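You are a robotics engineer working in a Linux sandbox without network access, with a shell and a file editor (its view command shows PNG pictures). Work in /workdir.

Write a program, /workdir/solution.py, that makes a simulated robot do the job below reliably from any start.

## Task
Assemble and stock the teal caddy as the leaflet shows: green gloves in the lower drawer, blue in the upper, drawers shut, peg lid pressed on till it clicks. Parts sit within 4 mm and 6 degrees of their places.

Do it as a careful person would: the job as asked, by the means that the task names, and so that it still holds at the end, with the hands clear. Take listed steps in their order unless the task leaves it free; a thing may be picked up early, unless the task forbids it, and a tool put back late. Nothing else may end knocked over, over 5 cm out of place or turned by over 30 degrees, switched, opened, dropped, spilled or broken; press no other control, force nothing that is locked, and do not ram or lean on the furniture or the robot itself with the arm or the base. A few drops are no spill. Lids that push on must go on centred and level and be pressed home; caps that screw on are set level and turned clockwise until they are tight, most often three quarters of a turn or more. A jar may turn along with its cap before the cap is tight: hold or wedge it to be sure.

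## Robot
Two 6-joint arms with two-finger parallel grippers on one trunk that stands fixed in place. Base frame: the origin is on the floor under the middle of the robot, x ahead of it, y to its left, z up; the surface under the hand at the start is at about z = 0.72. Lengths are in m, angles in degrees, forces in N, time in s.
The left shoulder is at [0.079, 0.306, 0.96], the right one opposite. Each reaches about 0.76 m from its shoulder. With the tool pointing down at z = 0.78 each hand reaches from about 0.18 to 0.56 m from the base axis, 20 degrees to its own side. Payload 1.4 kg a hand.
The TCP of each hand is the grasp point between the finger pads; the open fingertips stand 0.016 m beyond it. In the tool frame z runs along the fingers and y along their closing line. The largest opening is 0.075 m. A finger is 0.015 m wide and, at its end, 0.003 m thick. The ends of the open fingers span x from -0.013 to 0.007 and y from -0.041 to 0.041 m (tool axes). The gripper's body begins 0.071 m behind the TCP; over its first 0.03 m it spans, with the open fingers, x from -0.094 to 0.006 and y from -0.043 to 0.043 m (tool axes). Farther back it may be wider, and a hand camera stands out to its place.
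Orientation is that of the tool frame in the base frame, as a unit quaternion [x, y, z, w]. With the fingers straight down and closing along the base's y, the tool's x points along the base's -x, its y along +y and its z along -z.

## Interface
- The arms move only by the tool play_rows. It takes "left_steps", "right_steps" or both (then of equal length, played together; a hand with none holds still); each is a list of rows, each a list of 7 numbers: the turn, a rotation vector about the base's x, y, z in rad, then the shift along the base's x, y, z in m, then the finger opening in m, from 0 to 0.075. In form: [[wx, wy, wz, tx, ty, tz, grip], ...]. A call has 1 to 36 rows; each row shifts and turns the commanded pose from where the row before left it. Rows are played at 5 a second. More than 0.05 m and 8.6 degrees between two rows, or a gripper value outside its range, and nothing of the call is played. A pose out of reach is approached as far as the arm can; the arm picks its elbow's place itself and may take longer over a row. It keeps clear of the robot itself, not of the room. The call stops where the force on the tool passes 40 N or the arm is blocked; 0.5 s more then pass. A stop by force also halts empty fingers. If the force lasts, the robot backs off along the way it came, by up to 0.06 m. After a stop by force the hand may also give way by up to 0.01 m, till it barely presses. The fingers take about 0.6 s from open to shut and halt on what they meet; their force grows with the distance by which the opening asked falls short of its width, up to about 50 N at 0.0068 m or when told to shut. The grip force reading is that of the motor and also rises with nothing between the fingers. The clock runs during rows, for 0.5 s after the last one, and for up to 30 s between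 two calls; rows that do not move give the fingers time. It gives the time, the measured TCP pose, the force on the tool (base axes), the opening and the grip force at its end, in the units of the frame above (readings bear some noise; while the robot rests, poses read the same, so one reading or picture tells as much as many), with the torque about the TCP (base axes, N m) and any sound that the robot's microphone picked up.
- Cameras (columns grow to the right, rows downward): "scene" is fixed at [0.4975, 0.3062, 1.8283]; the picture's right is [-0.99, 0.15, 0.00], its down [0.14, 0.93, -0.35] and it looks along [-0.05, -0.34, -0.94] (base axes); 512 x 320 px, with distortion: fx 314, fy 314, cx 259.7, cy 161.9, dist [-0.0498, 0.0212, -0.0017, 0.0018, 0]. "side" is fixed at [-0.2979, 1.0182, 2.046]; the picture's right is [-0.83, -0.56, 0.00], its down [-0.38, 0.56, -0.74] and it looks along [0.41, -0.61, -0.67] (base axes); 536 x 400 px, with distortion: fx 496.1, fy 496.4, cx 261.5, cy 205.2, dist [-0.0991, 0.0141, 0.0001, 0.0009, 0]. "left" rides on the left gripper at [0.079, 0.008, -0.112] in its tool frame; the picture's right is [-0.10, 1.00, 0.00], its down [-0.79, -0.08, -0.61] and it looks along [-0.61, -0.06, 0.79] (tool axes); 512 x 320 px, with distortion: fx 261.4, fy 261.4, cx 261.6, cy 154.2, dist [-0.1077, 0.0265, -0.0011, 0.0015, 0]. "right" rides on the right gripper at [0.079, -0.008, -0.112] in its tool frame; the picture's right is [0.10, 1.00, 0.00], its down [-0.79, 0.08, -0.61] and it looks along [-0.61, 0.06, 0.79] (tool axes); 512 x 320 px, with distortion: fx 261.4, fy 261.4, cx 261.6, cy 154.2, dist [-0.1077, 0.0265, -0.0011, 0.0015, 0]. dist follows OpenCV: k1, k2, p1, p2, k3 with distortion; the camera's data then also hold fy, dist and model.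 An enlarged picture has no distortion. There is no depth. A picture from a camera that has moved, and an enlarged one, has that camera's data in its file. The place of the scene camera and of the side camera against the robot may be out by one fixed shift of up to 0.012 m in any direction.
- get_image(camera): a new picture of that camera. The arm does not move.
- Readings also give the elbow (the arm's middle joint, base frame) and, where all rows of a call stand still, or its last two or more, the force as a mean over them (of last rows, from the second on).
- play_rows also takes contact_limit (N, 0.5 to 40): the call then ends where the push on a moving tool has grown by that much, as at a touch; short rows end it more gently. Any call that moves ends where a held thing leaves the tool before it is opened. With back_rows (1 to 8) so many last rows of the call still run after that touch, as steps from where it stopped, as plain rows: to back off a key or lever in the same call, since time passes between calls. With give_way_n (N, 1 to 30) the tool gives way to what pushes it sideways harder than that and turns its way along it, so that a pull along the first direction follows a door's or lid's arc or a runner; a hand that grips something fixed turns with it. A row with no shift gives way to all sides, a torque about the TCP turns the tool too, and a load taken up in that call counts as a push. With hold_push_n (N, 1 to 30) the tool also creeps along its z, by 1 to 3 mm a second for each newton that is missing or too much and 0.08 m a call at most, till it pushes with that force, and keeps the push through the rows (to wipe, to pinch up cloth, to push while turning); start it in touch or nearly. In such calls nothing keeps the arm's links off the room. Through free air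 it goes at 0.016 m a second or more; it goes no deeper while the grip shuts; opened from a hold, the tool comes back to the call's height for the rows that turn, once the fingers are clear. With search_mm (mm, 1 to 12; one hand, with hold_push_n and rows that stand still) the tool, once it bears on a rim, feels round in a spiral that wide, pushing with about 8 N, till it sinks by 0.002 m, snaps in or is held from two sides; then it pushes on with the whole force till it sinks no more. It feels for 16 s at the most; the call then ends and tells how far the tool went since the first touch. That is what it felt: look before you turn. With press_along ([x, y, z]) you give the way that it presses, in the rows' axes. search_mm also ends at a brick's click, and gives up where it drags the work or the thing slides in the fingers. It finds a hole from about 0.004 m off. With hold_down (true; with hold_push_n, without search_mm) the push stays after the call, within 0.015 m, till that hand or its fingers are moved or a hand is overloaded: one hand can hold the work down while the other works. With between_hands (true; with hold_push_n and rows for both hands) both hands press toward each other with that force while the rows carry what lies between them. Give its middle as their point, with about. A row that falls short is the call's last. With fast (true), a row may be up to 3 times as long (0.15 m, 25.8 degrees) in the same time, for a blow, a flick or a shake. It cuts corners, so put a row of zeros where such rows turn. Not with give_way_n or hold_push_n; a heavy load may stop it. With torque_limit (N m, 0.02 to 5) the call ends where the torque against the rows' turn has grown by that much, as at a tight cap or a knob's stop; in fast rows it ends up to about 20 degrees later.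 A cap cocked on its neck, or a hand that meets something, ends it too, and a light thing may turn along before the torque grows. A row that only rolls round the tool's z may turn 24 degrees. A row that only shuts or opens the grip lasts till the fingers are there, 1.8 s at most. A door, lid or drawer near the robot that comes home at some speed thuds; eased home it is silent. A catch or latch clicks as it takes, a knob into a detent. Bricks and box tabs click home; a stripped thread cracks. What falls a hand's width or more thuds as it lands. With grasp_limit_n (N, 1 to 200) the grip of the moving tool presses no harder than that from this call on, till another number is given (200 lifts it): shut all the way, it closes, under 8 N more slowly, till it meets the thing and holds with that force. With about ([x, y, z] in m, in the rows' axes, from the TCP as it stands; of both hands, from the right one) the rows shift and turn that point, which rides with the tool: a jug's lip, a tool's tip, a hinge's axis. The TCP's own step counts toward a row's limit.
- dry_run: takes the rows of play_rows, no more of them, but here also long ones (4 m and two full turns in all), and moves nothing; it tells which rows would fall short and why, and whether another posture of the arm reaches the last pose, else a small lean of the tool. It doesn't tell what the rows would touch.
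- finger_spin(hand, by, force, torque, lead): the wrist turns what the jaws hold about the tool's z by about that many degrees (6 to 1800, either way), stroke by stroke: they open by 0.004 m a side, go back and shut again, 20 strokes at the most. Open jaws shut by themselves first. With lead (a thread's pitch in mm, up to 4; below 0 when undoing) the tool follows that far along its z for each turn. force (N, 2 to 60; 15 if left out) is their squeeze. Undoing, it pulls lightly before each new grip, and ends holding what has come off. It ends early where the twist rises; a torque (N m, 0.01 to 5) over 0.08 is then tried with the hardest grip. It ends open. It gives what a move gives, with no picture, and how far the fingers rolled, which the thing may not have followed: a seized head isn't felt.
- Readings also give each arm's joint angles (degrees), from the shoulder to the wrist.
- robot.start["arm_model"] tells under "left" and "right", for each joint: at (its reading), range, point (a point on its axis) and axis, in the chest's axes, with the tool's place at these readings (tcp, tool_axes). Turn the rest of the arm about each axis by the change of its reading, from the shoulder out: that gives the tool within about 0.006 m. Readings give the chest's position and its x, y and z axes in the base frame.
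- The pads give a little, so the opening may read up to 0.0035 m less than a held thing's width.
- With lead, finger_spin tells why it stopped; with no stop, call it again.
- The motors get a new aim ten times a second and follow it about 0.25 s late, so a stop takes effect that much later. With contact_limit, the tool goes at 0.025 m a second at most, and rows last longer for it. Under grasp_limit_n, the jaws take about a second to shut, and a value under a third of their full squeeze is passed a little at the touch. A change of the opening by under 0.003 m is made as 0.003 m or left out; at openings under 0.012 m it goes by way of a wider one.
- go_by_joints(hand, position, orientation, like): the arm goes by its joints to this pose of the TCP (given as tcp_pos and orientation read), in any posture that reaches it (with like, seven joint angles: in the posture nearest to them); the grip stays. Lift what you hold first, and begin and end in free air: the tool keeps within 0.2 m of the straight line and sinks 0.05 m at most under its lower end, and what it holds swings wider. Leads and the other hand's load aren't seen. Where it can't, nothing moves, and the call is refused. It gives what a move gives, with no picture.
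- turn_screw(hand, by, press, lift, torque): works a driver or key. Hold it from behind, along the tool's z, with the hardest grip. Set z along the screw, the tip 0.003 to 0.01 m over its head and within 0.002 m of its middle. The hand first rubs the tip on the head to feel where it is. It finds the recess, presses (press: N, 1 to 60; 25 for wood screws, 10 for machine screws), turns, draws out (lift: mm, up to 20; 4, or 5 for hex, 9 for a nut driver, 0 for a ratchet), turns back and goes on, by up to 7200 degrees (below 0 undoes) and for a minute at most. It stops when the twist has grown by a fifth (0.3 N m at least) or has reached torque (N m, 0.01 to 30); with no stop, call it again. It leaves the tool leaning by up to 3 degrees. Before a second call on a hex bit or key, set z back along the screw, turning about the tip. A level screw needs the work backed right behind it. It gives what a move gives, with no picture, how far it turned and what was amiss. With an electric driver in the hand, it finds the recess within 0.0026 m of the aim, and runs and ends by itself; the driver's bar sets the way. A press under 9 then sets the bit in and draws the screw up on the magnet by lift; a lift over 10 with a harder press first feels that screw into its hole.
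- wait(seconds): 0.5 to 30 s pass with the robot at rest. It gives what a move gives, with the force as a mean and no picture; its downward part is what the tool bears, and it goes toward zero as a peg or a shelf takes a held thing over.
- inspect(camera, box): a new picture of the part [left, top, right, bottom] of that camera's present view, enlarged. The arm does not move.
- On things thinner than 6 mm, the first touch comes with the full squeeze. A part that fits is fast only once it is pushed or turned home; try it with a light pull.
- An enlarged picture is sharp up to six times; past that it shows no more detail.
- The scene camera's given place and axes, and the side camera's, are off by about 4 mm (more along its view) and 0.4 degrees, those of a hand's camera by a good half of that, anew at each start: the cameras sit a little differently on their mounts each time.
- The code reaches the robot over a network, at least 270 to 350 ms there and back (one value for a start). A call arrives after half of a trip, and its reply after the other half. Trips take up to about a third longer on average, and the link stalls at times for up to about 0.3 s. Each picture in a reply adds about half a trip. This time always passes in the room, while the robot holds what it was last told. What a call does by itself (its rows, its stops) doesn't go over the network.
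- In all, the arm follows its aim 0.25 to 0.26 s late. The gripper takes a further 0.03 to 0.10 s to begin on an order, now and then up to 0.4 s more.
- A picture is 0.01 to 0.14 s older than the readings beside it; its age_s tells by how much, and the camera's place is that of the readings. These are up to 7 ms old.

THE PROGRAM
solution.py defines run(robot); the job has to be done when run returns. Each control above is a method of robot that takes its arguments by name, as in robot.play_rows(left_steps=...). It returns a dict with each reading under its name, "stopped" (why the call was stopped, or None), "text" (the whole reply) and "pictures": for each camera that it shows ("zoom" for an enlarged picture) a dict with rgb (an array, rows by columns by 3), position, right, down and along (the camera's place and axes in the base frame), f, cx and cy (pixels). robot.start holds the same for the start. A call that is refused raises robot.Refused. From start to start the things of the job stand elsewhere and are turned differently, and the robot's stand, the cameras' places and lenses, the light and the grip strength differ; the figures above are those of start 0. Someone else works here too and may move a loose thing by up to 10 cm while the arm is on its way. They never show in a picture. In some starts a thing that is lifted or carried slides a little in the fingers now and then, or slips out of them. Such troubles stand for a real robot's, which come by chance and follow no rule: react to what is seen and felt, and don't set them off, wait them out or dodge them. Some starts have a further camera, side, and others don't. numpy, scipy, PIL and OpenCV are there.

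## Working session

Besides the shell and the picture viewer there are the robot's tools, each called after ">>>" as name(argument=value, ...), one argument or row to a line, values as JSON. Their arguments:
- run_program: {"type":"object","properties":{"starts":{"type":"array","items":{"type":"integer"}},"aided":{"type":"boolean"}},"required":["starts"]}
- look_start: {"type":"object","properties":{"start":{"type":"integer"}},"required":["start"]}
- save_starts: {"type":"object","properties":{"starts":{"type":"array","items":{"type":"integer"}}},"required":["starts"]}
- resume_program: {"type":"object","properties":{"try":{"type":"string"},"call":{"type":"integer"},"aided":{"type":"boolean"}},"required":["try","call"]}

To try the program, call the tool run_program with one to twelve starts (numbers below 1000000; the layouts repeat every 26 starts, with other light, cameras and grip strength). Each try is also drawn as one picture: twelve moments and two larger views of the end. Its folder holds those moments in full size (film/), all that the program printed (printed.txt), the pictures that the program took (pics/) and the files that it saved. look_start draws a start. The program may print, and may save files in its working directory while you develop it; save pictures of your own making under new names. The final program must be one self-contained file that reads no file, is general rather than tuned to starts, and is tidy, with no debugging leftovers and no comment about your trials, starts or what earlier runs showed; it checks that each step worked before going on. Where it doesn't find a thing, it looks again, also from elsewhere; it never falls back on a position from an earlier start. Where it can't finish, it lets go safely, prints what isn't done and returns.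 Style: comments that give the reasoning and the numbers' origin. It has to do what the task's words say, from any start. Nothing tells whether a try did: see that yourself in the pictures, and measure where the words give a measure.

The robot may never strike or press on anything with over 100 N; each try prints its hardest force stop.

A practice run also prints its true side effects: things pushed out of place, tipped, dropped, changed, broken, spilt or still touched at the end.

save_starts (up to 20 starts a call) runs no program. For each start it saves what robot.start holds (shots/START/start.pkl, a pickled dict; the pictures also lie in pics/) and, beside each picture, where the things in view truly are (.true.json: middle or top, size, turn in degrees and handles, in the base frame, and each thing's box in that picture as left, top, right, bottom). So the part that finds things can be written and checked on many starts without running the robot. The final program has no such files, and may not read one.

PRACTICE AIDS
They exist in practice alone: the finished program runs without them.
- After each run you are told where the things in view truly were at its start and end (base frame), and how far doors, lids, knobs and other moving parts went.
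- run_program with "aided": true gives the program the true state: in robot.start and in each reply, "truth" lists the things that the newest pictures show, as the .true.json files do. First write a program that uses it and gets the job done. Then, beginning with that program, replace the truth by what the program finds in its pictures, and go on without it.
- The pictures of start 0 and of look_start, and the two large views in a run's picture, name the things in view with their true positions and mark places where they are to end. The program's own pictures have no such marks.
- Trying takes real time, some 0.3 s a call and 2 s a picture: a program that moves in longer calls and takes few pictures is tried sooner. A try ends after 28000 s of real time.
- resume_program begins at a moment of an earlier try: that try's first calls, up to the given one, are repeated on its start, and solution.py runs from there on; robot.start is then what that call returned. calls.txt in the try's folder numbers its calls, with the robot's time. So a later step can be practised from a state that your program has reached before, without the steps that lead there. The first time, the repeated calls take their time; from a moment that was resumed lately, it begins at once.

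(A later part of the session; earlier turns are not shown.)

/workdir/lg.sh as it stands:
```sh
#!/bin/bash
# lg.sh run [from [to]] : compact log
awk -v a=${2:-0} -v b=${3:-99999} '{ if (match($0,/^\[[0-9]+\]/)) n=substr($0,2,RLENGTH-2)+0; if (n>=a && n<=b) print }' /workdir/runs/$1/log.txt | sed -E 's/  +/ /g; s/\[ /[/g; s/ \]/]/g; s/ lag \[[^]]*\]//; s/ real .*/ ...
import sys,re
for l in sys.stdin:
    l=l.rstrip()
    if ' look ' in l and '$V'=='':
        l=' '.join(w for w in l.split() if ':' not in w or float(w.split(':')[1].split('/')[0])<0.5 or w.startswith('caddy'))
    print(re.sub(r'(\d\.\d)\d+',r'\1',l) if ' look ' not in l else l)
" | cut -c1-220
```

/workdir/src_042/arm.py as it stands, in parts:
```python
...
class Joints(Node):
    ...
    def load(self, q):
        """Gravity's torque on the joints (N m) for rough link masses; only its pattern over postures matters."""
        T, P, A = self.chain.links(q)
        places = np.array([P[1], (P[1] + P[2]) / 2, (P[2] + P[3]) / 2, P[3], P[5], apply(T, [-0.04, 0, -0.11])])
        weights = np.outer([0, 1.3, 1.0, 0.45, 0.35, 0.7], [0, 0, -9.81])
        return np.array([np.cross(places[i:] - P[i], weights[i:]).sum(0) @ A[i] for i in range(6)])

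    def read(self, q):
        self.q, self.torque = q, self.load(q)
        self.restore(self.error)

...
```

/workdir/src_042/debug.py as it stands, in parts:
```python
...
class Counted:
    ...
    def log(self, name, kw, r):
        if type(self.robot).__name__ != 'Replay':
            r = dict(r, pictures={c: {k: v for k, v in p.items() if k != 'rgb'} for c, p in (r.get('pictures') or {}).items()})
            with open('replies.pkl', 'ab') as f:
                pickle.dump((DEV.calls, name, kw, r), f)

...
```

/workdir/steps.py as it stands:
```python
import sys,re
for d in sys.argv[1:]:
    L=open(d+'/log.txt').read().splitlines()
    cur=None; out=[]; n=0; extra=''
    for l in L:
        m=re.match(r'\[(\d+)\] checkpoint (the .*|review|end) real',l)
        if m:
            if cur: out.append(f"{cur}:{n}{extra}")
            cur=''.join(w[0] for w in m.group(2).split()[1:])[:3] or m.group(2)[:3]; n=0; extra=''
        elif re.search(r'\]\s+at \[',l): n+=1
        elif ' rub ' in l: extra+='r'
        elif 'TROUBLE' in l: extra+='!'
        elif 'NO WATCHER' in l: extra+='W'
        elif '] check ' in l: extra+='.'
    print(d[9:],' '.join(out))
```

>>> run_program(
  starts=[192,232,209,188,215,238,213,217],
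  aided=true,
)

```text
start 192: the program ran to its end; ended at 1246 s after 602 calls; force stops 0; side effects: none; picture: runs/042_start192/film.png
truly, at the start (base frame, m): long divider middle [0.57, -0.21, 0.753], turned 0.0 degrees; short divider middle [0.405, -0.07, 0.747], turned -90.0 degrees; short divider middle [0.405, -0.112, 0.747], turned -90.0 degrees; short divider middle [0.405, -0.154, 0.747], turned -90.0 degrees; white drawer middle [0.565, 0.32, 0.746], turned -90.0 degrees; white drawer middle [0.565, 0.193, 0.746], turned -90.0 degrees; green glove bundle middle [0.38, 0.325, 0.734], turned -90.0 degrees; blue glove bundle middle [0.38, 0.23, 0.734], turned -90.0 degrees; plaster tape roll middle [0.355, 0.15, 0.736], turned -90.0 degrees; pink lotion bottle middle [0.43, -0.335, 0.78], turned -90.0 degrees; red dressing carton middle [0.43, -0.255, 0.764], turned -90.0 degrees; brown antiseptic bottle middle [0.345, -0.205, 0.763], turned -90.0 degrees; yellow cotton bud tub middle [0.345, -0.27, 0.764], turned -90.0 degrees; purple gauze roll middle [0.345, -0.34, 0.761], turned -90.0 degrees; peg lid middle [0.575, -0.31, 0.746], turned -90.0 degrees; grey parts tray middle [0.48, -0.005, 0.729], turned -90.0 degrees
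truly, at the end (base frame, m): long divider middle [0.579, -0.09, 0.757], turned 89.0 degrees; short divider middle [0.542, -0.116, 0.751], turned -92.0 degrees; short divider middle [0.616, -0.092, 0.751], turned -91.0 degrees; short divider middle [0.543, -0.063, 0.751], turned -91.0 degrees; white drawer middle [0.57, 0.039, 0.8], turned -91.0 degrees; white drawer middle [0.57, 0.038, 0.75], turned -91.0 degrees; green glove bundle middle [0.58, 0.038, 0.742], turned -91.0 degrees; blue glove bundle middle [0.579, 0.039, 0.792], turned -93.0 degrees; plaster tape roll middle [0.581, 0.038, 0.846], turned -91.0 degrees; pink lotion bottle middle [0.62, -0.052, 0.784], turned -92.0 degrees; red dressing carton middle [0.615, -0.129, 0.768], turned -91.0 degrees; brown antiseptic bottle middle [0.545, -0.036, 0.767], turned -91.0 degrees; yellow cotton bud tub middle [0.541, -0.089, 0.768], turned -92.0 degrees; purple gauze roll middle [0.542, -0.141, 0.765], turned -91.0 degrees; peg lid middle [0.581, 0.038, 0.847], turned -91.0 degrees
Attempt 1 at the blue gloves: the left arm was stopped: stopped in row 7 (left hand): the held thing left the tool; the commanded pose is now the measured one.

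start 232: the program ran to its end; ended at 1253 s after 563 calls; force stops 0; side effects: none; picture: runs/042_start232/film.png
truly, at the start (base frame, m): long divider middle [0.62, -0.21, 0.753], turned 0.0 degrees; short divider middle [0.455, -0.07, 0.747], turned -90.0 degrees; short divider middle [0.455, -0.112, 0.747], turned -90.0 degrees; short divider middle [0.455, -0.154, 0.747], turned -90.0 degrees; white drawer middle [0.615, 0.32, 0.746], turned -90.0 degrees; white drawer middle [0.615, 0.193, 0.746], turned -90.0 degrees; green glove bundle middle [0.43, 0.325, 0.734], turned -90.0 degrees; blue glove bundle middle [0.43, 0.23, 0.734], turned -90.0 degrees; plaster tape roll middle [0.405, 0.15, 0.736], turned -90.0 degrees; pink lotion bottle middle [0.48, -0.335, 0.78], turned -90.0 degrees; red dressing carton middle [0.48, -0.255, 0.764], turned -90.0 degrees; brown antiseptic bottle middle [0.395, -0.205, 0.763], turned -90.0 degrees; yellow cotton bud tub middle [0.395, -0.27, 0.764], turned -90.0 degrees; purple gauze roll middle [0.395, -0.34, 0.761], turned -90.0 degrees; peg lid middle [0.625, -0.31, 0.746], turned -90.0 degrees; grey parts tray middle [0.53, -0.005, 0.729], turned -90.0 degrees
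truly, at the end (base frame, m): long divider middle [0.582, -0.076, 0.757], turned 91.0 degrees; short divider middle [0.546, -0.104, 0.751], turned -89.0 degrees; short divider middle [0.619, -0.076, 0.751], turned -89.0 degrees; short divider middle [0.545, -0.051, 0.751], turned -89.0 degrees; white drawer middle [0.568, 0.051, 0.8], turned -89.0 degrees; white drawer middle [0.568, 0.05, 0.75], turned -89.0 degrees; green glove bundle middle [0.578, 0.052, 0.742], turned -89.0 degrees; blue glove bundle middle [0.578, 0.051, 0.792], turned -89.0 degrees; plaster tape roll middle [0.579, 0.053, 0.846], turned -89.0 degrees; pink lotion bottle middle [0.621, -0.036, 0.784], turned -88.0 degrees; red dressing carton middle [0.621, -0.114, 0.768], turned -89.0 degrees; brown antiseptic bottle middle [0.544, -0.025, 0.767], turned -89.0 degrees; yellow cotton bud tub middle [0.544, -0.077, 0.768], turned -89.0 degrees; purple gauze roll middle [0.545, -0.131, 0.765], turned -89.0 degrees; peg lid middle [0.58, 0.052, 0.847], turned -89.0 degrees
Attempt 1 at the upper drawer: the left arm was stopped: stopped in row 6 (left hand): the held thing left the tool; the commanded pose is now the measured one.
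Attempt 2 at the upper drawer: the left arm was stopped: stopped in row 6 (left hand): the held thing left the tool; the commanded pose is now the measured one.

start 209: the program ran to its end; ended at 1117 s after 502 calls; force stops 0; side effects: none; picture: runs/042_start209/film.png
truly, at the start (base frame, m): long divider middle [0.62, -0.31, 0.753], turned 0.0 degrees; short divider middle [0.455, -0.17, 0.747], turned -90.0 degrees; short divider middle [0.455, -0.212, 0.747], turned -90.0 degrees; short divider middle [0.455, -0.254, 0.747], turned -90.0 degrees; white drawer middle [0.615, 0.22, 0.746], turned -90.0 degrees; white drawer middle [0.615, 0.093, 0.746], turned -90.0 degrees; green glove bundle middle [0.43, 0.225, 0.734], turned -90.0 degrees; blue glove bundle middle [0.43, 0.13, 0.734], turned -90.0 degrees; plaster tape roll middle [0.405, 0.05, 0.736], turned -90.0 degrees; pink lotion bottle middle [0.48, -0.435, 0.78], turned -90.0 degrees; red dressing carton middle [0.48, -0.355, 0.764], turned -90.0 degrees; brown antiseptic bottle middle [0.395, -0.305, 0.763], turned -90.0 degrees; yellow cotton bud tub middle [0.395, -0.37, 0.764], turned -90.0 degrees; purple gauze roll middle [0.395, -0.44, 0.761], turned -90.0 degrees; peg lid middle [0.625, -0.41, 0.746], turned -90.0 degrees; grey parts tray middle [0.53, -0.105, 0.729], turned -90.0 degrees
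truly, at the end (base frame, m): long divider middle [0.581, -0.156, 0.757], turned 89.0 degrees; short divider middle [0.618, -0.158, 0.751], turned -91.0 degrees; short divider middle [0.544, -0.182, 0.751], turned -91.0 degrees; short divider middle [0.545, -0.13, 0.751], turned -91.0 degrees; white drawer middle [0.572, -0.028, 0.8], turned -91.0 degrees; white drawer middle [0.571, -0.028, 0.75], turned -91.0 degrees; green glove bundle middle [0.578, -0.022, 0.742], turned -91.0 degrees; blue glove bundle middle [0.583, -0.028, 0.792], turned -94.0 degrees; plaster tape roll middle [0.582, -0.029, 0.846], turned -91.0 degrees; pink lotion bottle middle [0.618, -0.117, 0.784], turned -90.0 degrees; red dressing carton middle [0.616, -0.196, 0.768], turned -91.0 degrees; brown antiseptic bottle middle [0.544, -0.106, 0.767], turned -91.0 degrees; yellow cotton bud tub middle [0.543, -0.156, 0.768], turned -92.0 degrees; purple gauze roll middle [0.543, -0.207, 0.765], turned -91.0 degrees; peg lid middle [0.583, -0.029, 0.847], turned -91.0 degrees

start 188: the program ran to its end; ended at 1221 s after 579 calls; force stops 0; side effects: none; picture: runs/042_start188/film.png
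truly, at the start (base frame, m): long divider middle [0.67, -0.31, 0.753], turned 0.0 degrees; short divider middle [0.505, -0.17, 0.747], turned -90.0 degrees; short divider middle [0.505, -0.212, 0.747], turned -90.0 degrees; short divider middle [0.505, -0.254, 0.747], turned -90.0 degrees; white drawer middle [0.665, 0.22, 0.746], turned -90.0 degrees; white drawer middle [0.665, 0.093, 0.746], turned -90.0 degrees; green glove bundle middle [0.48, 0.225, 0.734], turned -90.0 degrees; blue glove bundle middle [0.48, 0.13, 0.734], turned -90.0 degrees; plaster tape roll middle [0.455, 0.05, 0.736], turned -90.0 degrees; pink lotion bottle middle [0.53, -0.435, 0.78], turned -90.0 degrees; red dressing carton middle [0.53, -0.355, 0.764], turned -90.0 degrees; brown antiseptic bottle middle [0.445, -0.305, 0.763], turned -90.0 degrees; yellow cotton bud tub middle [0.445, -0.37, 0.764], turned -90.0 degrees; purple gauze roll middle [0.445, -0.44, 0.761], turned -90.0 degrees; peg lid middle [0.675, -0.41, 0.746], turned -90.0 degrees
truly, at the end (base frame, m): long divider middle [0.64, -0.167, 0.757], turned 90.0 degrees; short divider middle [0.603, -0.192, 0.751], turned -90.0 degrees; short divider middle [0.677, -0.166, 0.751], turned -90.0 degrees; short divider middle [0.603, -0.14, 0.751], turned -90.0 degrees; white drawer middle [0.627, -0.039, 0.8], turned -90.0 degrees; white drawer middle [0.627, -0.037, 0.75], turned -90.0 degrees; green glove bundle middle [0.637, -0.036, 0.742], turned -91.0 degrees; blue glove bundle middle [0.639, -0.038, 0.792], turned -90.0 degrees; plaster tape roll middle [0.638, -0.038, 0.846], turned -90.0 degrees; pink lotion bottle middle [0.68, -0.126, 0.784], turned -87.0 degrees; red dressing carton middle [0.677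, -0.204, 0.768], turned -90.0 degrees; brown antiseptic bottle middle [0.603, -0.115, 0.767], turned -90.0 degrees; yellow cotton bud tub middle [0.601, -0.168, 0.768], turned -89.0 degrees; purple gauze roll middle [0.601, -0.218, 0.765], turned -90.0 degrees; peg lid middle [0.639, -0.038, 0.847], turned -90.0 degrees
Attempt 1 at the pink bottle: the right arm was stopped: stopped in row 5 (right hand): the held thing left the tool; the commanded pose is now the measured one.

start 215: the program ran to its end; ended at 1342 s after 607 calls; force stops 0; side effects: none; picture: runs/042_start215/film.png
truly, at the start (base frame, m): long divider middle [0.67, -0.21, 0.753], turned 0.0 degrees; short divider middle [0.505, -0.07, 0.747], turned -90.0 degrees; short divider middle [0.505, -0.112, 0.747], turned -90.0 degrees; short divider middle [0.505, -0.154, 0.747], turned -90.0 degrees; white drawer middle [0.665, 0.32, 0.746], turned -90.0 degrees; white drawer middle [0.665, 0.193, 0.746], turned -90.0 degrees; green glove bundle middle [0.48, 0.325, 0.734], turned -90.0 degrees; blue glove bundle middle [0.48, 0.23, 0.734], turned -90.0 degrees; plaster tape roll middle [0.455, 0.15, 0.736], turned -90.0 degrees; pink lotion bottle middle [0.53, -0.335, 0.78], turned -90.0 degrees; red dressing carton middle [0.53, -0.255, 0.764], turned -90.0 degrees; brown antiseptic bottle middle [0.445, -0.205, 0.763], turned -90.0 degrees; yellow cotton bud tub middle [0.445, -0.27, 0.764], turned -90.0 degrees; purple gauze roll middle [0.445, -0.34, 0.761], turned -90.0 degrees; peg lid middle [0.675, -0.31, 0.746], turned -90.0 degrees; grey parts tray middle [0.58, -0.005, 0.729], turned -90.0 degrees
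truly, at the end (base frame, m): long divider middle [0.627, -0.082, 0.757], turned 91.0 degrees; short divider middle [0.591, -0.109, 0.751], turned -89.0 degrees; short divider middle [0.664, -0.082, 0.751], turned -89.0 degrees; short divider middle [0.59, -0.057, 0.751], turned -90.0 degrees; white drawer middle [0.614, 0.047, 0.75], turned -90.0 degrees; white drawer middle [0.615, 0.046, 0.8], turned -89.0 degrees; green glove bundle middle [0.625, 0.047, 0.742], turned -88.0 degrees; blue glove bundle middle [0.629, 0.046, 0.792], turned -89.0 degrees; plaster tape roll middle [0.625, 0.047, 0.846], turned -90.0 degrees; pink lotion bottle middle [0.666, -0.041, 0.784], turned -89.0 degrees; red dressing carton middle [0.664, -0.121, 0.768], turned -89.0 degrees; brown antiseptic bottle middle [0.59, -0.03, 0.767], turned -89.0 degrees; yellow cotton bud tub middle [0.589, -0.083, 0.768], turned -90.0 degrees; purple gauze roll middle [0.59, -0.133, 0.765], turned -89.0 degrees; peg lid middle [0.626, 0.046, 0.847], turned -90.0 degrees
Attempt 1 at the lower drawer: the left arm was stopped: stopped in row 8 (left hand): the held thing left the tool; the commanded pose is now the measured one.

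start 238: the program ran to its end; ended at 1234 s after 569 calls; force stops 0; side effects: none; picture: runs/042_start238/film.png
truly, at the start (base frame, m): long divider middle [0.62, -0.26, 0.753], turned 0.0 degrees; short divider middle [0.455, -0.12, 0.747], turned -90.0 degrees; short divider middle [0.455, -0.162, 0.747], turned -90.0 degrees; short divider middle [0.455, -0.204, 0.747], turned -90.0 degrees; white drawer middle [0.615, 0.27, 0.746], turned -90.0 degrees; white drawer middle [0.615, 0.143, 0.746], turned -90.0 degrees; green glove bundle middle [0.43, 0.275, 0.734], turned -90.0 degrees; blue glove bundle middle [0.43, 0.18, 0.734], turned -90.0 degrees; plaster tape roll middle [0.405, 0.1, 0.736], turned -90.0 degrees; pink lotion bottle middle [0.48, -0.385, 0.78], turned -90.0 degrees; red dressing carton middle [0.48, -0.305, 0.764], turned -90.0 degrees; brown antiseptic bottle middle [0.395, -0.255, 0.763], turned -90.0 degrees; yellow cotton bud tub middle [0.395, -0.32, 0.764], turned -90.0 degrees; purple gauze roll middle [0.395, -0.39, 0.761], turned -90.0 degrees; peg lid middle [0.625, -0.36, 0.746], turned -90.0 degrees; grey parts tray middle [0.53, -0.055, 0.729], turned -90.0 degrees
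truly, at the end (base frame, m): long divider middle [0.583, -0.105, 0.757], turned 90.0 degrees; short divider middle [0.62, -0.106, 0.751], turned -90.0 degrees; short divider middle [0.546, -0.131, 0.751], turned -90.0 degrees; short divider middle [0.546, -0.079, 0.751], turned -90.0 degrees; white drawer middle [0.571, 0.022, 0.8], turned -90.0 degrees; white drawer middle [0.572, 0.023, 0.75], turned -90.0 degrees; green glove bundle middle [0.579, 0.024, 0.742], turned -87.0 degrees; blue glove bundle middle [0.584, 0.023, 0.792], turned -90.0 degrees; plaster tape roll middle [0.582, 0.023, 0.846], turned -91.0 degrees; pink lotion bottle middle [0.618, -0.067, 0.784], turned -90.0 degrees; red dressing carton middle [0.619, -0.144, 0.768], turned -90.0 degrees; brown antiseptic bottle middle [0.547, -0.054, 0.767], turned -91.0 degrees; yellow cotton bud tub middle [0.545, -0.106, 0.768], turned -91.0 degrees; purple gauze roll middle [0.545, -0.159, 0.765], turned -91.0 degrees; peg lid middle [0.583, 0.023, 0.847], turned -91.0 degrees

start 213: the program ran to its end; ended at 1135 s after 516 calls; force stops 0; side effects: none; picture: runs/042_start213/film.png
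truly, at the start (base frame, m): long divider middle [0.62, -0.21, 0.753], turned 0.0 degrees; short divider middle [0.455, -0.07, 0.747], turned -90.0 degrees; short divider middle [0.455, -0.112, 0.747], turned -90.0 degrees; short divider middle [0.455, -0.154, 0.747], turned -90.0 degrees; white drawer middle [0.615, 0.32, 0.746], turned -90.0 degrees; white drawer middle [0.615, 0.193, 0.746], turned -90.0 degrees; green glove bundle middle [0.43, 0.325, 0.734], turned -90.0 degrees; blue glove bundle middle [0.43, 0.23, 0.734], turned -90.0 degrees; plaster tape roll middle [0.405, 0.15, 0.736], turned -90.0 degrees; pink lotion bottle middle [0.48, -0.335, 0.78], turned -90.0 degrees; red dressing carton middle [0.48, -0.255, 0.764], turned -90.0 degrees; brown antiseptic bottle middle [0.395, -0.205, 0.763], turned -90.0 degrees; yellow cotton bud tub middle [0.395, -0.27, 0.764], turned -90.0 degrees; purple gauze roll middle [0.395, -0.34, 0.761], turned -90.0 degrees; peg lid middle [0.625, -0.31, 0.746], turned -90.0 degrees; grey parts tray middle [0.53, -0.005, 0.729], turned -90.0 degrees
truly, at the end (base frame, m): long divider middle [0.585, -0.081, 0.757], turned 90.0 degrees; short divider middle [0.622, -0.081, 0.751], turned -90.0 degrees; short divider middle [0.549, -0.055, 0.751], turned -90.0 degrees; short divider middle [0.548, -0.106, 0.751], turned -91.0 degrees; white drawer middle [0.574, 0.046, 0.75], turned -91.0 degrees; white drawer middle [0.574, 0.047, 0.8], turned -90.0 degrees; green glove bundle middle [0.582, 0.048, 0.742], turned -90.0 degrees; blue glove bundle middle [0.583, 0.047, 0.792], turned -91.0 degrees; plaster tape roll middle [0.587, 0.048, 0.846], turned -91.0 degrees; pink lotion bottle middle [0.624, -0.04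, 0.784], turned -91.0 degrees; red dressing carton middle [0.621, -0.12, 0.768], turned -91.0 degrees; brown antiseptic bottle middle [0.549, -0.029, 0.767], turned -91.0 degrees; yellow cotton bud tub middle [0.547, -0.082, 0.768], turned -91.0 degrees; purple gauze roll middle [0.547, -0.131, 0.765], turned -90.0 degrees; peg lid middle [0.585, 0.048, 0.847], turned -90.0 degrees

start 217: the program ran to its end; ended at 1124 s after 506 calls; force stops 0; side effects: none; picture: runs/042_start217/film.png
truly, at the start (base frame, m): long divider middle [0.62, -0.21, 0.753], turned 0.0 degrees; short divider middle [0.455, -0.07, 0.747], turned -90.0 degrees; short divider middle [0.455, -0.112, 0.747], turned -90.0 degrees; short divider middle [0.455, -0.154, 0.747], turned -90.0 degrees; white drawer middle [0.615, 0.32, 0.746], turned -90.0 degrees; white drawer middle [0.615, 0.193, 0.746], turned -90.0 degrees; green glove bundle middle [0.43, 0.325, 0.734], turned -90.0 degrees; blue glove bundle middle [0.43, 0.23, 0.734], turned -90.0 degrees; plaster tape roll middle [0.405, 0.15, 0.736], turned -90.0 degrees; pink lotion bottle middle [0.48, -0.335, 0.78], turned -90.0 degrees; red dressing carton middle [0.48, -0.255, 0.764], turned -90.0 degrees; brown antiseptic bottle middle [0.395, -0.205, 0.763], turned -90.0 degrees; yellow cotton bud tub middle [0.395, -0.27, 0.764], turned -90.0 degrees; purple gauze roll middle [0.395, -0.34, 0.761], turned -90.0 degrees; peg lid middle [0.625, -0.31, 0.746], turned -90.0 degrees; grey parts tray middle [0.53, -0.005, 0.729], turned -90.0 degrees
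truly, at the end (base frame, m): long divider middle [0.594, -0.072, 0.757], turned 90.0 degrees; short divider middle [0.558, -0.098, 0.751], turned -90.0 degrees; short divider middle [0.632, -0.072, 0.751], turned -90.0 degrees; short divider middle [0.558, -0.046, 0.751], turned -90.0 degrees; white drawer middle [0.578, 0.056, 0.8], turned -92.0 degrees; white drawer middle [0.581, 0.057, 0.75], turned -91.0 degrees; green glove bundle middle [0.592, 0.059, 0.742], turned -91.0 degrees; blue glove bundle middle [0.593, 0.056, 0.792], turned -90.0 degrees; plaster tape roll middle [0.593, 0.057, 0.846], turned -89.0 degrees; pink lotion bottle middle [0.635, -0.033, 0.784], turned -90.0 degrees; red dressing carton middle [0.633, -0.109, 0.768], turned -90.0 degrees; brown antiseptic bottle middle [0.558, -0.019, 0.767], turned -91.0 degrees; yellow cotton bud tub middle [0.557, -0.073, 0.768], turned -91.0 degrees; purple gauze roll middle [0.559, -0.123, 0.765], turned -91.0 degrees; peg lid middle [0.594, 0.056, 0.847], turned -90.0 degrees
```

```bash
cd /workdir; python3 endst.py runs/042_start*; python3 steps.py runs/042_start*; ./lg.sh 042_start217 | awk '/checkpoint the upper drawer/,/checkpoint the peg lid/' | grep -v "route top" | cut -c1-190 | tail -42;  ./lg.sh 042_start217 | awk '/checkpoint review/,/checkpoint end/' | cut -c1-190
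```

```text
042_start188 green(-2,2) pink(3,1)
042_start192 brown(2,2) pink(3,0)
042_start209 green(-5,6)
042_start213 green(-3,0) pink(2,2)
042_start215 blue(3,-0) pink(2,2)
042_start217 drawer(-5,-0) green(-2,3) pink(3,-0)
042_start232 pink(2,1)
042_start238 green(-4,1)
long [-0.2  0.2] [0.2 0.5] 1.0
short [0.1 0. ] [0.3 0.5] 1.0
drawer [-1.  -0.2] [1.2 0.9] 5.1
lid [-0.1 -0.1] [0.1 0.2] 0.5
green [-2.6  1.6] [1.4 2. ] 8.3
blue [-0.5 -0.1] [1.7 0.6] 3.1
tape [-0.6  0.3] [1.  0.5] 1.9
purple [-0.6  0.5] [1.  1.4] 2.3
yellow [-1.2 -0.3] [0.3 0.8] 2.4
brown [0.5 0.2] [0.8 1.1] 2.8
red [-0.3  0.7] [0.9 0.7] 2.3
pink [1.7 0.8] [1.9 0.9] 3.5
start188 ld:6. bd:7. frd:4. fld:4. ld:8. gg:7. ud:10. bg:3. pl:5 tr:5. pgr:7. yt:7. bb:7. rc:5. pb:13!. rev:0..
start192 ld:21rrrrrr. bd:5. frd:5. fld:7. ld:7. gg:6. ud:7. bg:3!. pl:4 tr:4. pgr:7. yt:5. bb:8. rc:8. pb:9. rev:0..
start209 ld:4. bd:6rr. frd:4. fld:5. ld:7. gg:7. ud:8. bg:2. pl:5 tr:5. pgr:5. yt:6. bb:6. rc:7. pb:6. rev:0..
start213 ld:5r. bd:4. frd:4. fld:4. ld:7. gg:4. ud:7. bg:3. pl:8 tr:4. pgr:6. yt:7. bb:10. rc:6. pb:8. rev:0...
start215 ld:21rrrrrrr. bd:4. frd:4. fld:4. ld:7!. gg:4. ud:7. bg:6. pl:6 tr:6. pgr:6. yt:8. bb:8. rc:6. pb:8. rev:0..
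start217 ld:4. bd:6. frd:4. fld:4. ld:7. gg:4. ud:7. bg:3. pl:7 tr:4. pgr:5. yt:6. bb:11. rc:7. pb:7. rev:0..
start232 ld:4. bd:5r. frd:5. fld:6. ld:7. gg:4. ud:7!!. bg:4. pl:3 tr:4. pgr:6. yt:6. bb:9. rc:5. pb:9. rev:0..
start238 ld:7. bd:6rr. frd:4. fld:6. ld:7. gg:6. ud:7. bg:6. pl:6 tr:4. pgr:10. yt:8. bb:7. rc:7. pb:12. rev:0..
[235] l tcp [346.6 36.5 816.0] F [-2.5, 1.3, -0.9] op 9.3
[237] look left caddy:0.85/258 drawer:0.43/23
[237] at [-146. 7.1 10.3 -0.2 1.1 7.8] in hand [-1.0 -0.0 -1.3 -0.2 -0.2 0.0] off [-9 -6 1] tilt 1
[238] l tcp [373.9 50.6 804.3] F [0.1, -0.9, -1.2] op 9.3
[240] look left caddy:0.86/299 drawer:0.42/17
[240] at [-115.7 0.0 2.2 0.0 -0.1 0.1] in hand [-1.1 -0.0 -1.0 -0.2 -0.3 -0.0] off [-9 -6 1] tilt 0
[241] l tcp [430.1 51.6 804.5] F [-1.1, 0.4, -0.1] op 9.3
[243] look left caddy:0.87/419
[243] at [-59.3 1.5 2.6 -0.1 -0.0 0.0] in hand [-1.5 -0.0 -1.2 -0.2 -0.2 0.0] off [-8 -6 1] tilt 0
[244] l tcp [479.0 51.7 804.2] F [-3.6, 1.4, 0.1] op 9.3
[246] look left caddy:0.88/513
[246] at [-10.1 1.1 3.0 -0.5 -0.0 -0.1] in hand [-1.9 -0.0 -1.2 -0.2 -0.1 0.0] off [-8 -7 1] tilt 1
[247] l tcp [488.7 51.4 803.3] F [-2.7, 2.5, 0.1] op 9.3
[249] look left caddy:0.89/511 green:0.16/20
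[249] at [-0.2 1.7 2.7 -0.0 -0.1 -0.] in hand [-1.7 -0.0 -1.2 -0.2 -0.1 0.1] off [-8 -7 1] tilt 0
[250] l tcp [490.6 51.7 805.2] F [-1.1, 1.0, 0.2] op 16.3
[251] l tcp [477.2 54.2 831.3] F [0.6, -0.4, -0.5] op 16.3
[253] look left caddy:0.89/530
[253] check the upper drawer [-3. -0.7 2.0 0.7 -0.6 -1.0] 0.7/190 off [-7 -7 0] tilt 0
[253] checkpoint the blue gloves
[253] plan the blue gloves left 0.0 turn 0.0 last 12.0 at [-45. 0. 22.] azimuth 0 tilt 25
[254] r tcp [199.0 -448.5 959.9] F [0.9, 0.0, -0.7] op 13.1
[255] l tcp [377.3 226.1 791.5] F [0.9, -0.5, 0.0] op 72.6
[256] look left caddy:0.91/111
[257] l tcp [377.0 224.3 768.6] F [0.5, -0.1, 1.2] op 72.6
[258] look left caddy:0.91/108
[259] l tcp [377.1 225.0 745.5] F [0.3, -0.8, 0.4] op 72.6
[260] l tcp [376.6 225.0 744.9] F [-0.3, 1.0, 0.6] op 54.7
[261] l tcp [538.4 48.4 836.5] F [-2.9, 2.4, 0.1] op 54.7
[262] look left caddy:0.89/196 drawer:0.29/14
[262] at [-0.4 0.5 34.6 0.2 0.6 0.0] in hand [-2.0 -0.0 0.4 0.0 0.1 0.1] off [-10 -8 0] tilt 1
[263] l tcp [536.3 48.7 816.2] F [4.4, -3.0, -1.0] op 54.7
[264] look left caddy:0.92/212
[264] at [-1.5 0.9 13.8 0.1 -0.0 -0.0] in hand [-2.5 -0.0 1.0 0.0 0.0 0.1] off [-9 -8 -1] tilt 0
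[265] l tcp [538.1 48.8 813.9] F [-2.2, 1.4, -0.7] op 54.7
[266] look left caddy:0.92/213
[266] at [0.1 0.0 12.3 0.0 -0.1 -0.0] in hand [-2.5 0.0 1.1 0.0 0.0 0.1] off [-9 -8 0] tilt 0
[267] l tcp [538.8 48.6 814.3] F [0.1, 0.6, 0.7] op 61.4
[268] l tcp [540.4 48.3 848.7] F [1.0, -0.4, 0.2] op 61.4
[269] look left caddy:0.93/176
[269] check the blue gloves [0.6 0.4 1.0 0.1 -0.4 0.1] 0.9/75 off [-9 -7 -1] tilt 0
[269] checkpoint the peg lid
[502] checkpoint review
[503] look left caddy:0.84/116
[503] check the lower drawer [-0.4 -0.3 0.2 -0.0 -0.6 -0.6] 0.5/21 off [-9 -7 -1] tilt 0
[504] look left caddy:0.86/116
[504] check the upper drawer [-0.2 -0.4 0.1 0.1 -0.5 -0.6] 0.5/28 off [-6 -6 -1] tilt 0
[504] checkpoint end
```

```bash
cd /workdir && cat > drw.py <<'EOF'
import sys,pickle,re,numpy as np
for d in sys.argv[1:]:
    marks={int(m.group(1)):''.join(w[0] for w in m.group(2).split()) for m in re.finditer(r'\[(\d+)\] checkpoint the (.*) real',open(d+'/log.txt').read())}
    out={0:[],1:[]}; cad=None; step=''
    with open(d+'/replies.pkl','rb') as f:
        while True:
            try: n,name,kw,r=pickle.load(f)
            except EOFError: break
            step=marks.get(n-1,step)
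            t=r.get('truth') or []
            c=[x for x in t if 'caddy' in x['name'] and 'centre' in x]
            if not c: continue
            for x in t:
                if 'drawer' in x['name']:
                    e=1000*(np.array(x['centre'])-c[0]['centre']); a=np.radians(c[0]['yaw']+90)
                    u=e[0]*np.cos(a)+e[1]*np.sin(a)
                    if abs(u)<19 and abs(e[1]-77)<10:
                        o=out[int(x['centre'][2]>0.775)]
                        if not o or abs(o[-1][2]-u)>0.9: o.append((n,step,u))
    print(d[5:],*[' | '+' '.join(f'{s}{n}:{u:.0f}' for n,s,u in out[k]) for k in (0,1)])
EOF
python3 drw.py runs/042_start* runs/041_start* runs/036_start242
```

```text
042_start188  | gg230:-11 gg244:-12 gg245:-11 bg299:-12  | bg299:-13 pl329:-12
042_start192  | gg275:-10 pl392:-11  | bg358:-11
042_start209  | gg219:-11  | bg281:-11 pl312:-10
042_start213  | gg210:-11  | bg262:-11
042_start215  | gg299:-12 pl387:-11 pl396:-12  | bg354:-11
042_start217  | gg209:-13 pl300:-14 pl301:-13  | bg261:-16 pl301:-15 tr322:-16
042_start232  | gg209:-11 pl358:-12  | bg328:-11 pl358:-12
042_start238  | gg235:-11  | bg291:-11 pl335:-12
041_start261  | gg232:-10  | bg291:-10
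041_start262  | gg278:-11 tr431:-10 pb605:-11  | bg365:-11 tr431:-10 pb605:-11
041_start263  | gg247:-11 pl331:-12 pl337:-11 pl338:-12 pl347:-11 pgr389:-12 bb461:-11  | bg300:-11 pl331:-12 pl334:-11 pl349:-10 pgr389:-11
041_start264  | gg253:-11  | bg305:-11
041_start265  | gg198:-11 pl298:-12  | bg257:-11 pl298:-12
041_start266  | gg254:-12  | bg310:-13
041_start267  | gg216:-10 pl310:-11  | bg272:-12 pgr370:-13 pgr371:-12
041_start268  | gg244:-12  | bg299:-12 pl334:-11
041_start269  | gg210:-10 bg292:-11  | bg292:-11
041_start270  | gg201:-11  | bg253:-11
041_start271  | gg227:-11 pl317:-12  | bg290:-11 pl317:-12
041_start272  | gg208:-11 pl320:-12 pl343:-11 pl348:-12 pl384:-11  | bg269:-11 pl320:-12 pl340:-11 pl348:-12 pl384:-11
036_start242  | gg249:-14  | bg298:-11 pl336:-12 bb482:-11
```

```bash
cd /workdir && for r in runs/042_start* runs/041_start* runs/036_start242; do echo "$r $(./lg.sh ${r#runs/} | grep -E "check the (upper|lower)" | sed -E 's/.*check the (.)[a-z]* drawer \[([^ ]* [^ ]* [^ ]*) [^]]*\] ([^ ]*) .*/\1[\2] \3/' | tr '\n' ' ')"; done | cut -c6-
```

```text
042_start188 l[-0.4 -0.3 0.8] 0.8/132 u[-0.7 -0.6 1.4] 0.8/193 l[0.1 0.0 0.2] 0.6/26 u[0.2 0.1 0.3] 0.6/28 
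042_start192 l[-0.2 0.1 1.5] 0.8/114 u[-0.7 0.5 2.3] 0.8/193 l[0.2 0.1 0.3] 0.6/25 u[0.4 -0.1 0.2] 0.5/24 
042_start209 l[-0.3 0.4 1.6] 0.9/123 u[-0.1 0.7 2.3] 0.8/199 l[0.0 -0.0 0.2] 0.6/26 u[0.5 0.0 0.2] 0.6/31 
042_start213 l[0.3 -0.4 0.5] 0.8/73 u[-0.3 -0.3 1.8] 0.8/186 l[-0.5 -0.1 0.2] 0.4/12 l[0.9 0.0 0.4] 0.8/61 u[0.5 -0.0 0.0] 0.7/46 
042_start215 l[-0.8 -0.3 0.8] 0.8/128 u[-0.1 0.7 1.6] 0.8/212 l[0.4 -0.0 0.3] 0.8/35 u[0.4 -0.1 0.1] 0.7/26 
042_start217 l[-1.3 -0.1 1.5] 0.7/135 u[-3. -0.7 2.0] 0.7/190 l[-0.4 -0.3 0.2] 0.5/21 u[-0.2 -0.4 0.1] 0.5/28 
042_start232 l[-0.2 0.4 1.4] 0.7/141 u[-0.4 0.2 2.2] 0.8/183 l[-0.0 -0.0 0.0] 0.5/22 u[0.6 0.2 0.2] 0.6/28 
042_start238 l[-0.2 0.7 0.8] 0.8/142 u[-0.1 0.3 2.0] 0.8/187 l[0.2 0.4 0.3] 0.8/35 u[0.3 0.0 0.3] 0.6/25 
041_start261 l[-0.2 0.6 1.2] 0.8/130 u[-0.4 -0.6 2.3] 0.8/189 l[-0. -0. -0.] 0.0/0 l[1.0 0.2 0.4] 0.8/50 u[0.8 -0.1 -0.2] 0.8/44 
041_start262 l[-0.6 0.7 1.5] 0.8/127 u[-0.7 -0.1 2.2] 0.8/191 l[-0.1 -0.0 0.1] 0.3/6 l[0.7 -0.1 0.4] 0.8/56 u[0.6 -0.1 -0.1] 0.7/42 
041_start263 l[-0.1 -0.3 1.4] 0.7/133 u[-0.3 -1.2 1.9] 0.9/170 l[-0.1 -0.0 0.0] 0.4/19 l[0.9 0.3 0.4] 0.7/68 u[0.6 -0.1 -0.0] 0.7/47 
041_start264 l[-0.0 1.1 1.2] 0.8/136 u[-0.0 -0.1 2.1] 0.8/194 l[-0. -0. 0.] 0.0/0 l[0.8 0.4 0.4] 0.8/51 u[0.7 0.0 -0.1] 0.8/46 
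041_start265 l[-0.1 -0.1 1.4] 0.7/126 u[-0.4 -0.0 2.4] 0.8/181 l[0.5 0.4 0.3] 0.8/31 u[0.7 0. 0.2] 0.8/34 
041_start266 l[-0.7 0.4 1.0] 0.8/137 u[-1.7 0.4 1.5] 0.8/188 l[0.4 -0.1 0.4] 0.7/30 u[0.2 0.0 0.2] 0.5/28 
041_start267 l[-0.0 -0.0 1.0] 0.7/158 u[-1.7 1.1 1.7] 0.9/202 l[0.4 0.4 0.2] 0.7/36 u[-0.0 -0.0 0.2] 0.5/27 
041_start268 l[-0.6 1.1 0.4] 0.7/115 u[-0.2 1.4 1.5] 0.8/205 l[0.4 -0.1 0.4] 0.8/40 u[0.4 0.2 0.1] 0.7/27 
041_start269 l[0.0 -0.0 1.3] 0.8/148 u[-0.6 0.6 2.0] 0.8/167 l[-0.1 0.2 0.4] 0.5/22 u[0.0 -0.1 0.2] 0.5/24 
041_start270 l[-0.4 -0.1 1.1] 0.7/138 u[-0.4 0.3 2.1] 0.8/187 l[-0.1 0.1 0.4] 0.4/22 u[0.2 -0.0 0.4] 0.5/24 
041_start271 l[-0.3 0.4 1.3] 0.7/113 u[-0.4 -0.6 2.] 0.8/187 l[0.3 0.1 0.3] 0.5/27 u[-5.0 0.5 -7.3] 0.6/25 u[0.7 -0.1 0.0] 0.7/46 
041_start272 l[-0.3 0.0 1.4] 0.8/130 u[-0.2 -0.6 2.2] 0.8/191 l[0.0 0.1 0.2] 0.5/27 u[0.4 0.2 0.2] 0.6/28 
036_start242 l[-2.0 -0.3 1.2] 0.8/137 u[-0.2 -0.0 2.0] 0.8/197 l[-0.4 0.1 0.2] 0.7/26 u[0.4 -0. 0.2] 0.7/25 
```

```bash
cd /workdir && for r in 042_start192 042_start215; do echo == $r; ./lg.sh $r | awk '/checkpoint the long divider/,/checkpoint the back/' | grep -E " at \[|rub|plan|watch|slid|check |reconsider" | cut -c1-170; done
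```

```text
== 042_start192
[26] plan the long divider right 0.0 turn 0.0 last 0.0 at [-45. 0. 55.] azimuth 0 tilt 50
[29] watch 0.6 -1.1 [233.5 -14.6 1028.0]
[38] at [-11.3 4.2 72.0 -0.0 1.0 0.1] in hand [1.1 0.0 0.2 0.1 0.5 0.0] off [5 5 0] tilt 1
[41] at [-5.3 -2.1 60.0 -0.0 1.5 0.0] in hand [1.4 0.0 -0.3 0.1 0.4 0.0] off [4 4 0] tilt 1
[44] at [-3.3 -1.1 55.6 -0.0 1.5 -0.] in hand [1.3 0.0 -0.2 0.2 0.5 0.] off [4 4 0] tilt 2
[47] at [-3.5 0.3 58.1 0.3 1.6 0.0] in hand [1.1 0.1 0.4 0.2 0.5 -0.0] off [5 5 0] tilt 2
[51] at [0.4 -6.3 46.4 -0.4 0.1 -0.4] in hand [1.5 0.1 -0.2 0.2 0.4 -0.0] off [4 4 -1] tilt 0
[51] rub 1.5
[54] at [0.4 -6.6 46.4 -0.6 0.0 -0.3] in hand [1.7 0.1 -0.3 0.2 0.3 -0.0] off [5 4 -1] tilt 1
[54] rub 2.5
[57] at [0.4 -6.7 46.4 -0.9 0.1 -0.3] in hand [1.7 0.1 -0.2 0.2 0.4 -0.1] off [5 4 -1] tilt 1
[57] rub 3.5
[60] at [0.3 -6.7 46.3 -0.8 0.1 -0.3] in hand [1.6 0.1 -0.2 0.2 0.4 -0.1] off [5 4 -1] tilt 1
[64] at [-3.9 -2.1 58.5 -0.1 1.3 0.0] in hand [1.4 0.2 -0.0 0.2 0.5 -0.1] off [5 4 0] tilt 1
[67] at [-4.9 -2.2 58.3 0.2 1.7 -0.3] in hand [1.4 0.2 -0.1 0.2 0.5 -0.1] off [5 4 0] tilt 2
[70] at [-2.3 -0.9 57.4 -0.1 1.2 0.3] in hand [1.5 0.2 -0.5 0.3 0.5 -0.1] off [5 4 0] tilt 1
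[73] at [-3.0 -0.4 57.3 0.3 1.5 -0.1] in hand [1.2 0.2 0.1 0.3 0.5 -0.1] off [4 5 0] tilt 2
[77] at [0.6 -5.2 46.9 -0.9 -0.2 -0.2] in hand [1.5 0.2 -0.2 0.3 0.4 -0.1] off [5 5 0] tilt 1
[77] rub 1.5
[80] at [0.5 -6.1 46.6 -0.9 -0.1 -0.0] in hand [1.7 0.2 -0.3 0.3 0.4 -0.2] off [4 5 0] tilt 1
[80] rub 2.5
[83] at [0.3 -6.7 46.4 -0.7 0.0 -0.1] in hand [1.7 0.2 -0.3 0.3 0.4 -0.2] off [4 5 0] tilt 0
[83] rub 3.5
[86] at [0.5 -8.0 39.7 -1.1 0.2 -0.1] in hand [1.3 0.3 -0.0 0.3 0.5 -0.2] off [4 5 0] tilt 1
[90] at [-3.5 -2.0 62.2 -0.3 1.4 0.2] in hand [1.2 0.3 0.3 0.3 0.6 -0.2] off [5 5 0] tilt 1
[93] at [-4.5 -1.4 58.2 -0.1 1.6 -0.2] in hand [1.6 0.3 0.0 0.3 0.5 -0.2] off [5 4 0] tilt 2
[96] at [-3.6 -0.6 59.2 -0.1 1.3 0.1] in hand [1.2 0.3 -0.0 0.3 0.5 -0.2] off [5 5 1] tilt 1
[100] at [0.1 -0.5 39.1 0.4 0.7 -0.0] in hand [1.3 0.3 0.1 0.3 0.5 -0.2] off [5 5 0] tilt 1
[103] at [0.8 0.3 1.0 1.1 0.2 0.] in hand [1.2 0.3 0.6 0.3 0.5 -0.2] off [5 4 0] tilt 2
[107] check the long divider [0.5 -0.0 0.5 0.3 -0.0 0.1] 0.9/110 off [5 4 0] tilt 1
== 042_start215
[26] slide left [666.7 -17.3] -0.1 to [650.7 -41.3] -18.0 at -15.0 tilt 60.0
[44] slid [1.3 3.3 0.0 -0. 0. 1.4] [(649, -38, 776, -107.0, 0)]
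[44] plan the long divider right 0.0 turn 0.0 last 0.0 at [-45. 0. 55.] azimuth 0 tilt 50
[47] watch 0.7 0.8 [470.7 -27.5 916.5]
[56] at [-11.8 1.0 72.5 -0.0 0.3 -0.1] in hand [-0.9 0.0 -1.3 0.0 -0.0 0.1] off [5 0 0] tilt 0
[59] at [-5.5 -2.7 58. -0.2 1.9 -0.3] in hand [-0.7 0.0 -1.9 0.0 0.0 0.1] off [5 0 0] tilt 2
[62] at [-2.9 -2.0 58.6 -0.2 1.2 0.0] in hand [-0.9 0.0 -1.3 0.1 0.0 0.1] off [5 -1 0] tilt 1
[65] at [-4.8 0.7 55.3 0.2 1.6 0.0] in hand [-0.9 0.1 -0.8 0.1 0.0 0.1] off [5 -1 -1] tilt 2
[68] at [-5.9 -0.8 56.9 -0.0 1.8 -0.0] in hand [-1. 0.1 -0.6 0.1 -0.0 0.1] off [5 0 0] tilt 2
[72] at [0.8 -4.6 46.9 -0.1 -0.1 -0.4] in hand [-0.5 0.1 -1.8 0.1 -0.1 0.1] off [5 0 0] tilt 0
[72] rub 1.5
[75] at [0.8 -5.4 46.8 -0.4 -0.0 -0.2] in hand [-0.4 0.1 -1.9 0.1 -0.1 0.1] off [5 0 0] tilt 0
[75] rub 2.5
[78] at [0.8 -6.1 46.7 -0.6 -0.0 0.0] in hand [-0.4 0.1 -1.6 0.0 -0.1 0.1] off [5 0 0] tilt 0
[78] rub 3.5
[81] at [0.2 -7.7 36.0 -0.8 0.5 0.1] in hand [-0.4 0.1 -1.5 0.1 -0.0 0.1] off [5 0 0] tilt 1
[85] at [-2.7 -2.4 61.3 -0.0 1.5 0.2] in hand [-0.9 0.1 -1.0 0.1 0.0 0.1] off [6 0 0] tilt 1
[88] at [-3.9 -3.0 58.0 -0.4 1.6 -0.2] in hand [-0.9 0.1 -1.0 0.1 0.0 0.1] off [6 0 0] tilt 2
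[91] at [-3.5 -2.6 58.6 -0.4 1.3 0.1] in hand [-0.9 0.1 -1. 0.1 0.0 0.1] off [5 -1 0] tilt 1
[94] at [-5.2 -0.3 58.9 0.0 1.7 0.0] in hand [-0.9 0.1 -1.0 0.1 0.0 0.1] off [5 -1 0] tilt 2
[98] at [0.8 -5.5 47.2 -0.2 -0.2 -0.5] in hand [-0.5 0.1 -1.9 0.1 -0.0 0.1] off [5 0 1] tilt 0
[98] rub 1.5
[101] at [0.8 -6.3 46.8 -0.9 0.0 -0.3] in hand [-0.5 0.1 -1.8 0.1 0. 0.0] off [5 0 0] tilt 1
[101] rub 2.5
[104] at [0.7 -6.9 46.7 -1.0 0.0 -0.3] in hand [-0.5 0.2 -1.6 0.1 0.0 0.0] off [5 0 0] tilt 1
[104] rub 3.5
[107] at [0.4 -7.7 35.8 -0.8 0.4 0.0] in hand [-0.5 0.2 -1.6 0.1 0.0 0.0] off [5 0 0] tilt 1
[111] at [-2.8 -0.5 59.5 -0.2 1.3 0.1] in hand [-0.9 0.2 -1.3 0.1 0.1 0.0] off [5 0 0] tilt 1
[115] at [-0.2 -0.4 40.5 0.4 1.1 -0.2] in hand [-0.6 0.2 -1.4 0.1 0.0 0.0] off [5 -1 0] tilt 1
[115] rub 1.5
[118] at [-0.1 -0.4 33.3 0.4 1.0 0.0] in hand [-0.5 0.2 -1.5 0.1 0.0 -0.0] off [5 -1 0] tilt 1
[121] at [0.9 -0.1 0.8 0.4 0.0 0.0] in hand [-0.8 0.2 -1.2 0.1 0.0 -0.0] off [5 0 0] tilt 1
[125] check the long divider [0.7 -0.6 0.5 0.0 -0.0 0.1] 0.9/123 off [5 0 0] tilt 1
```

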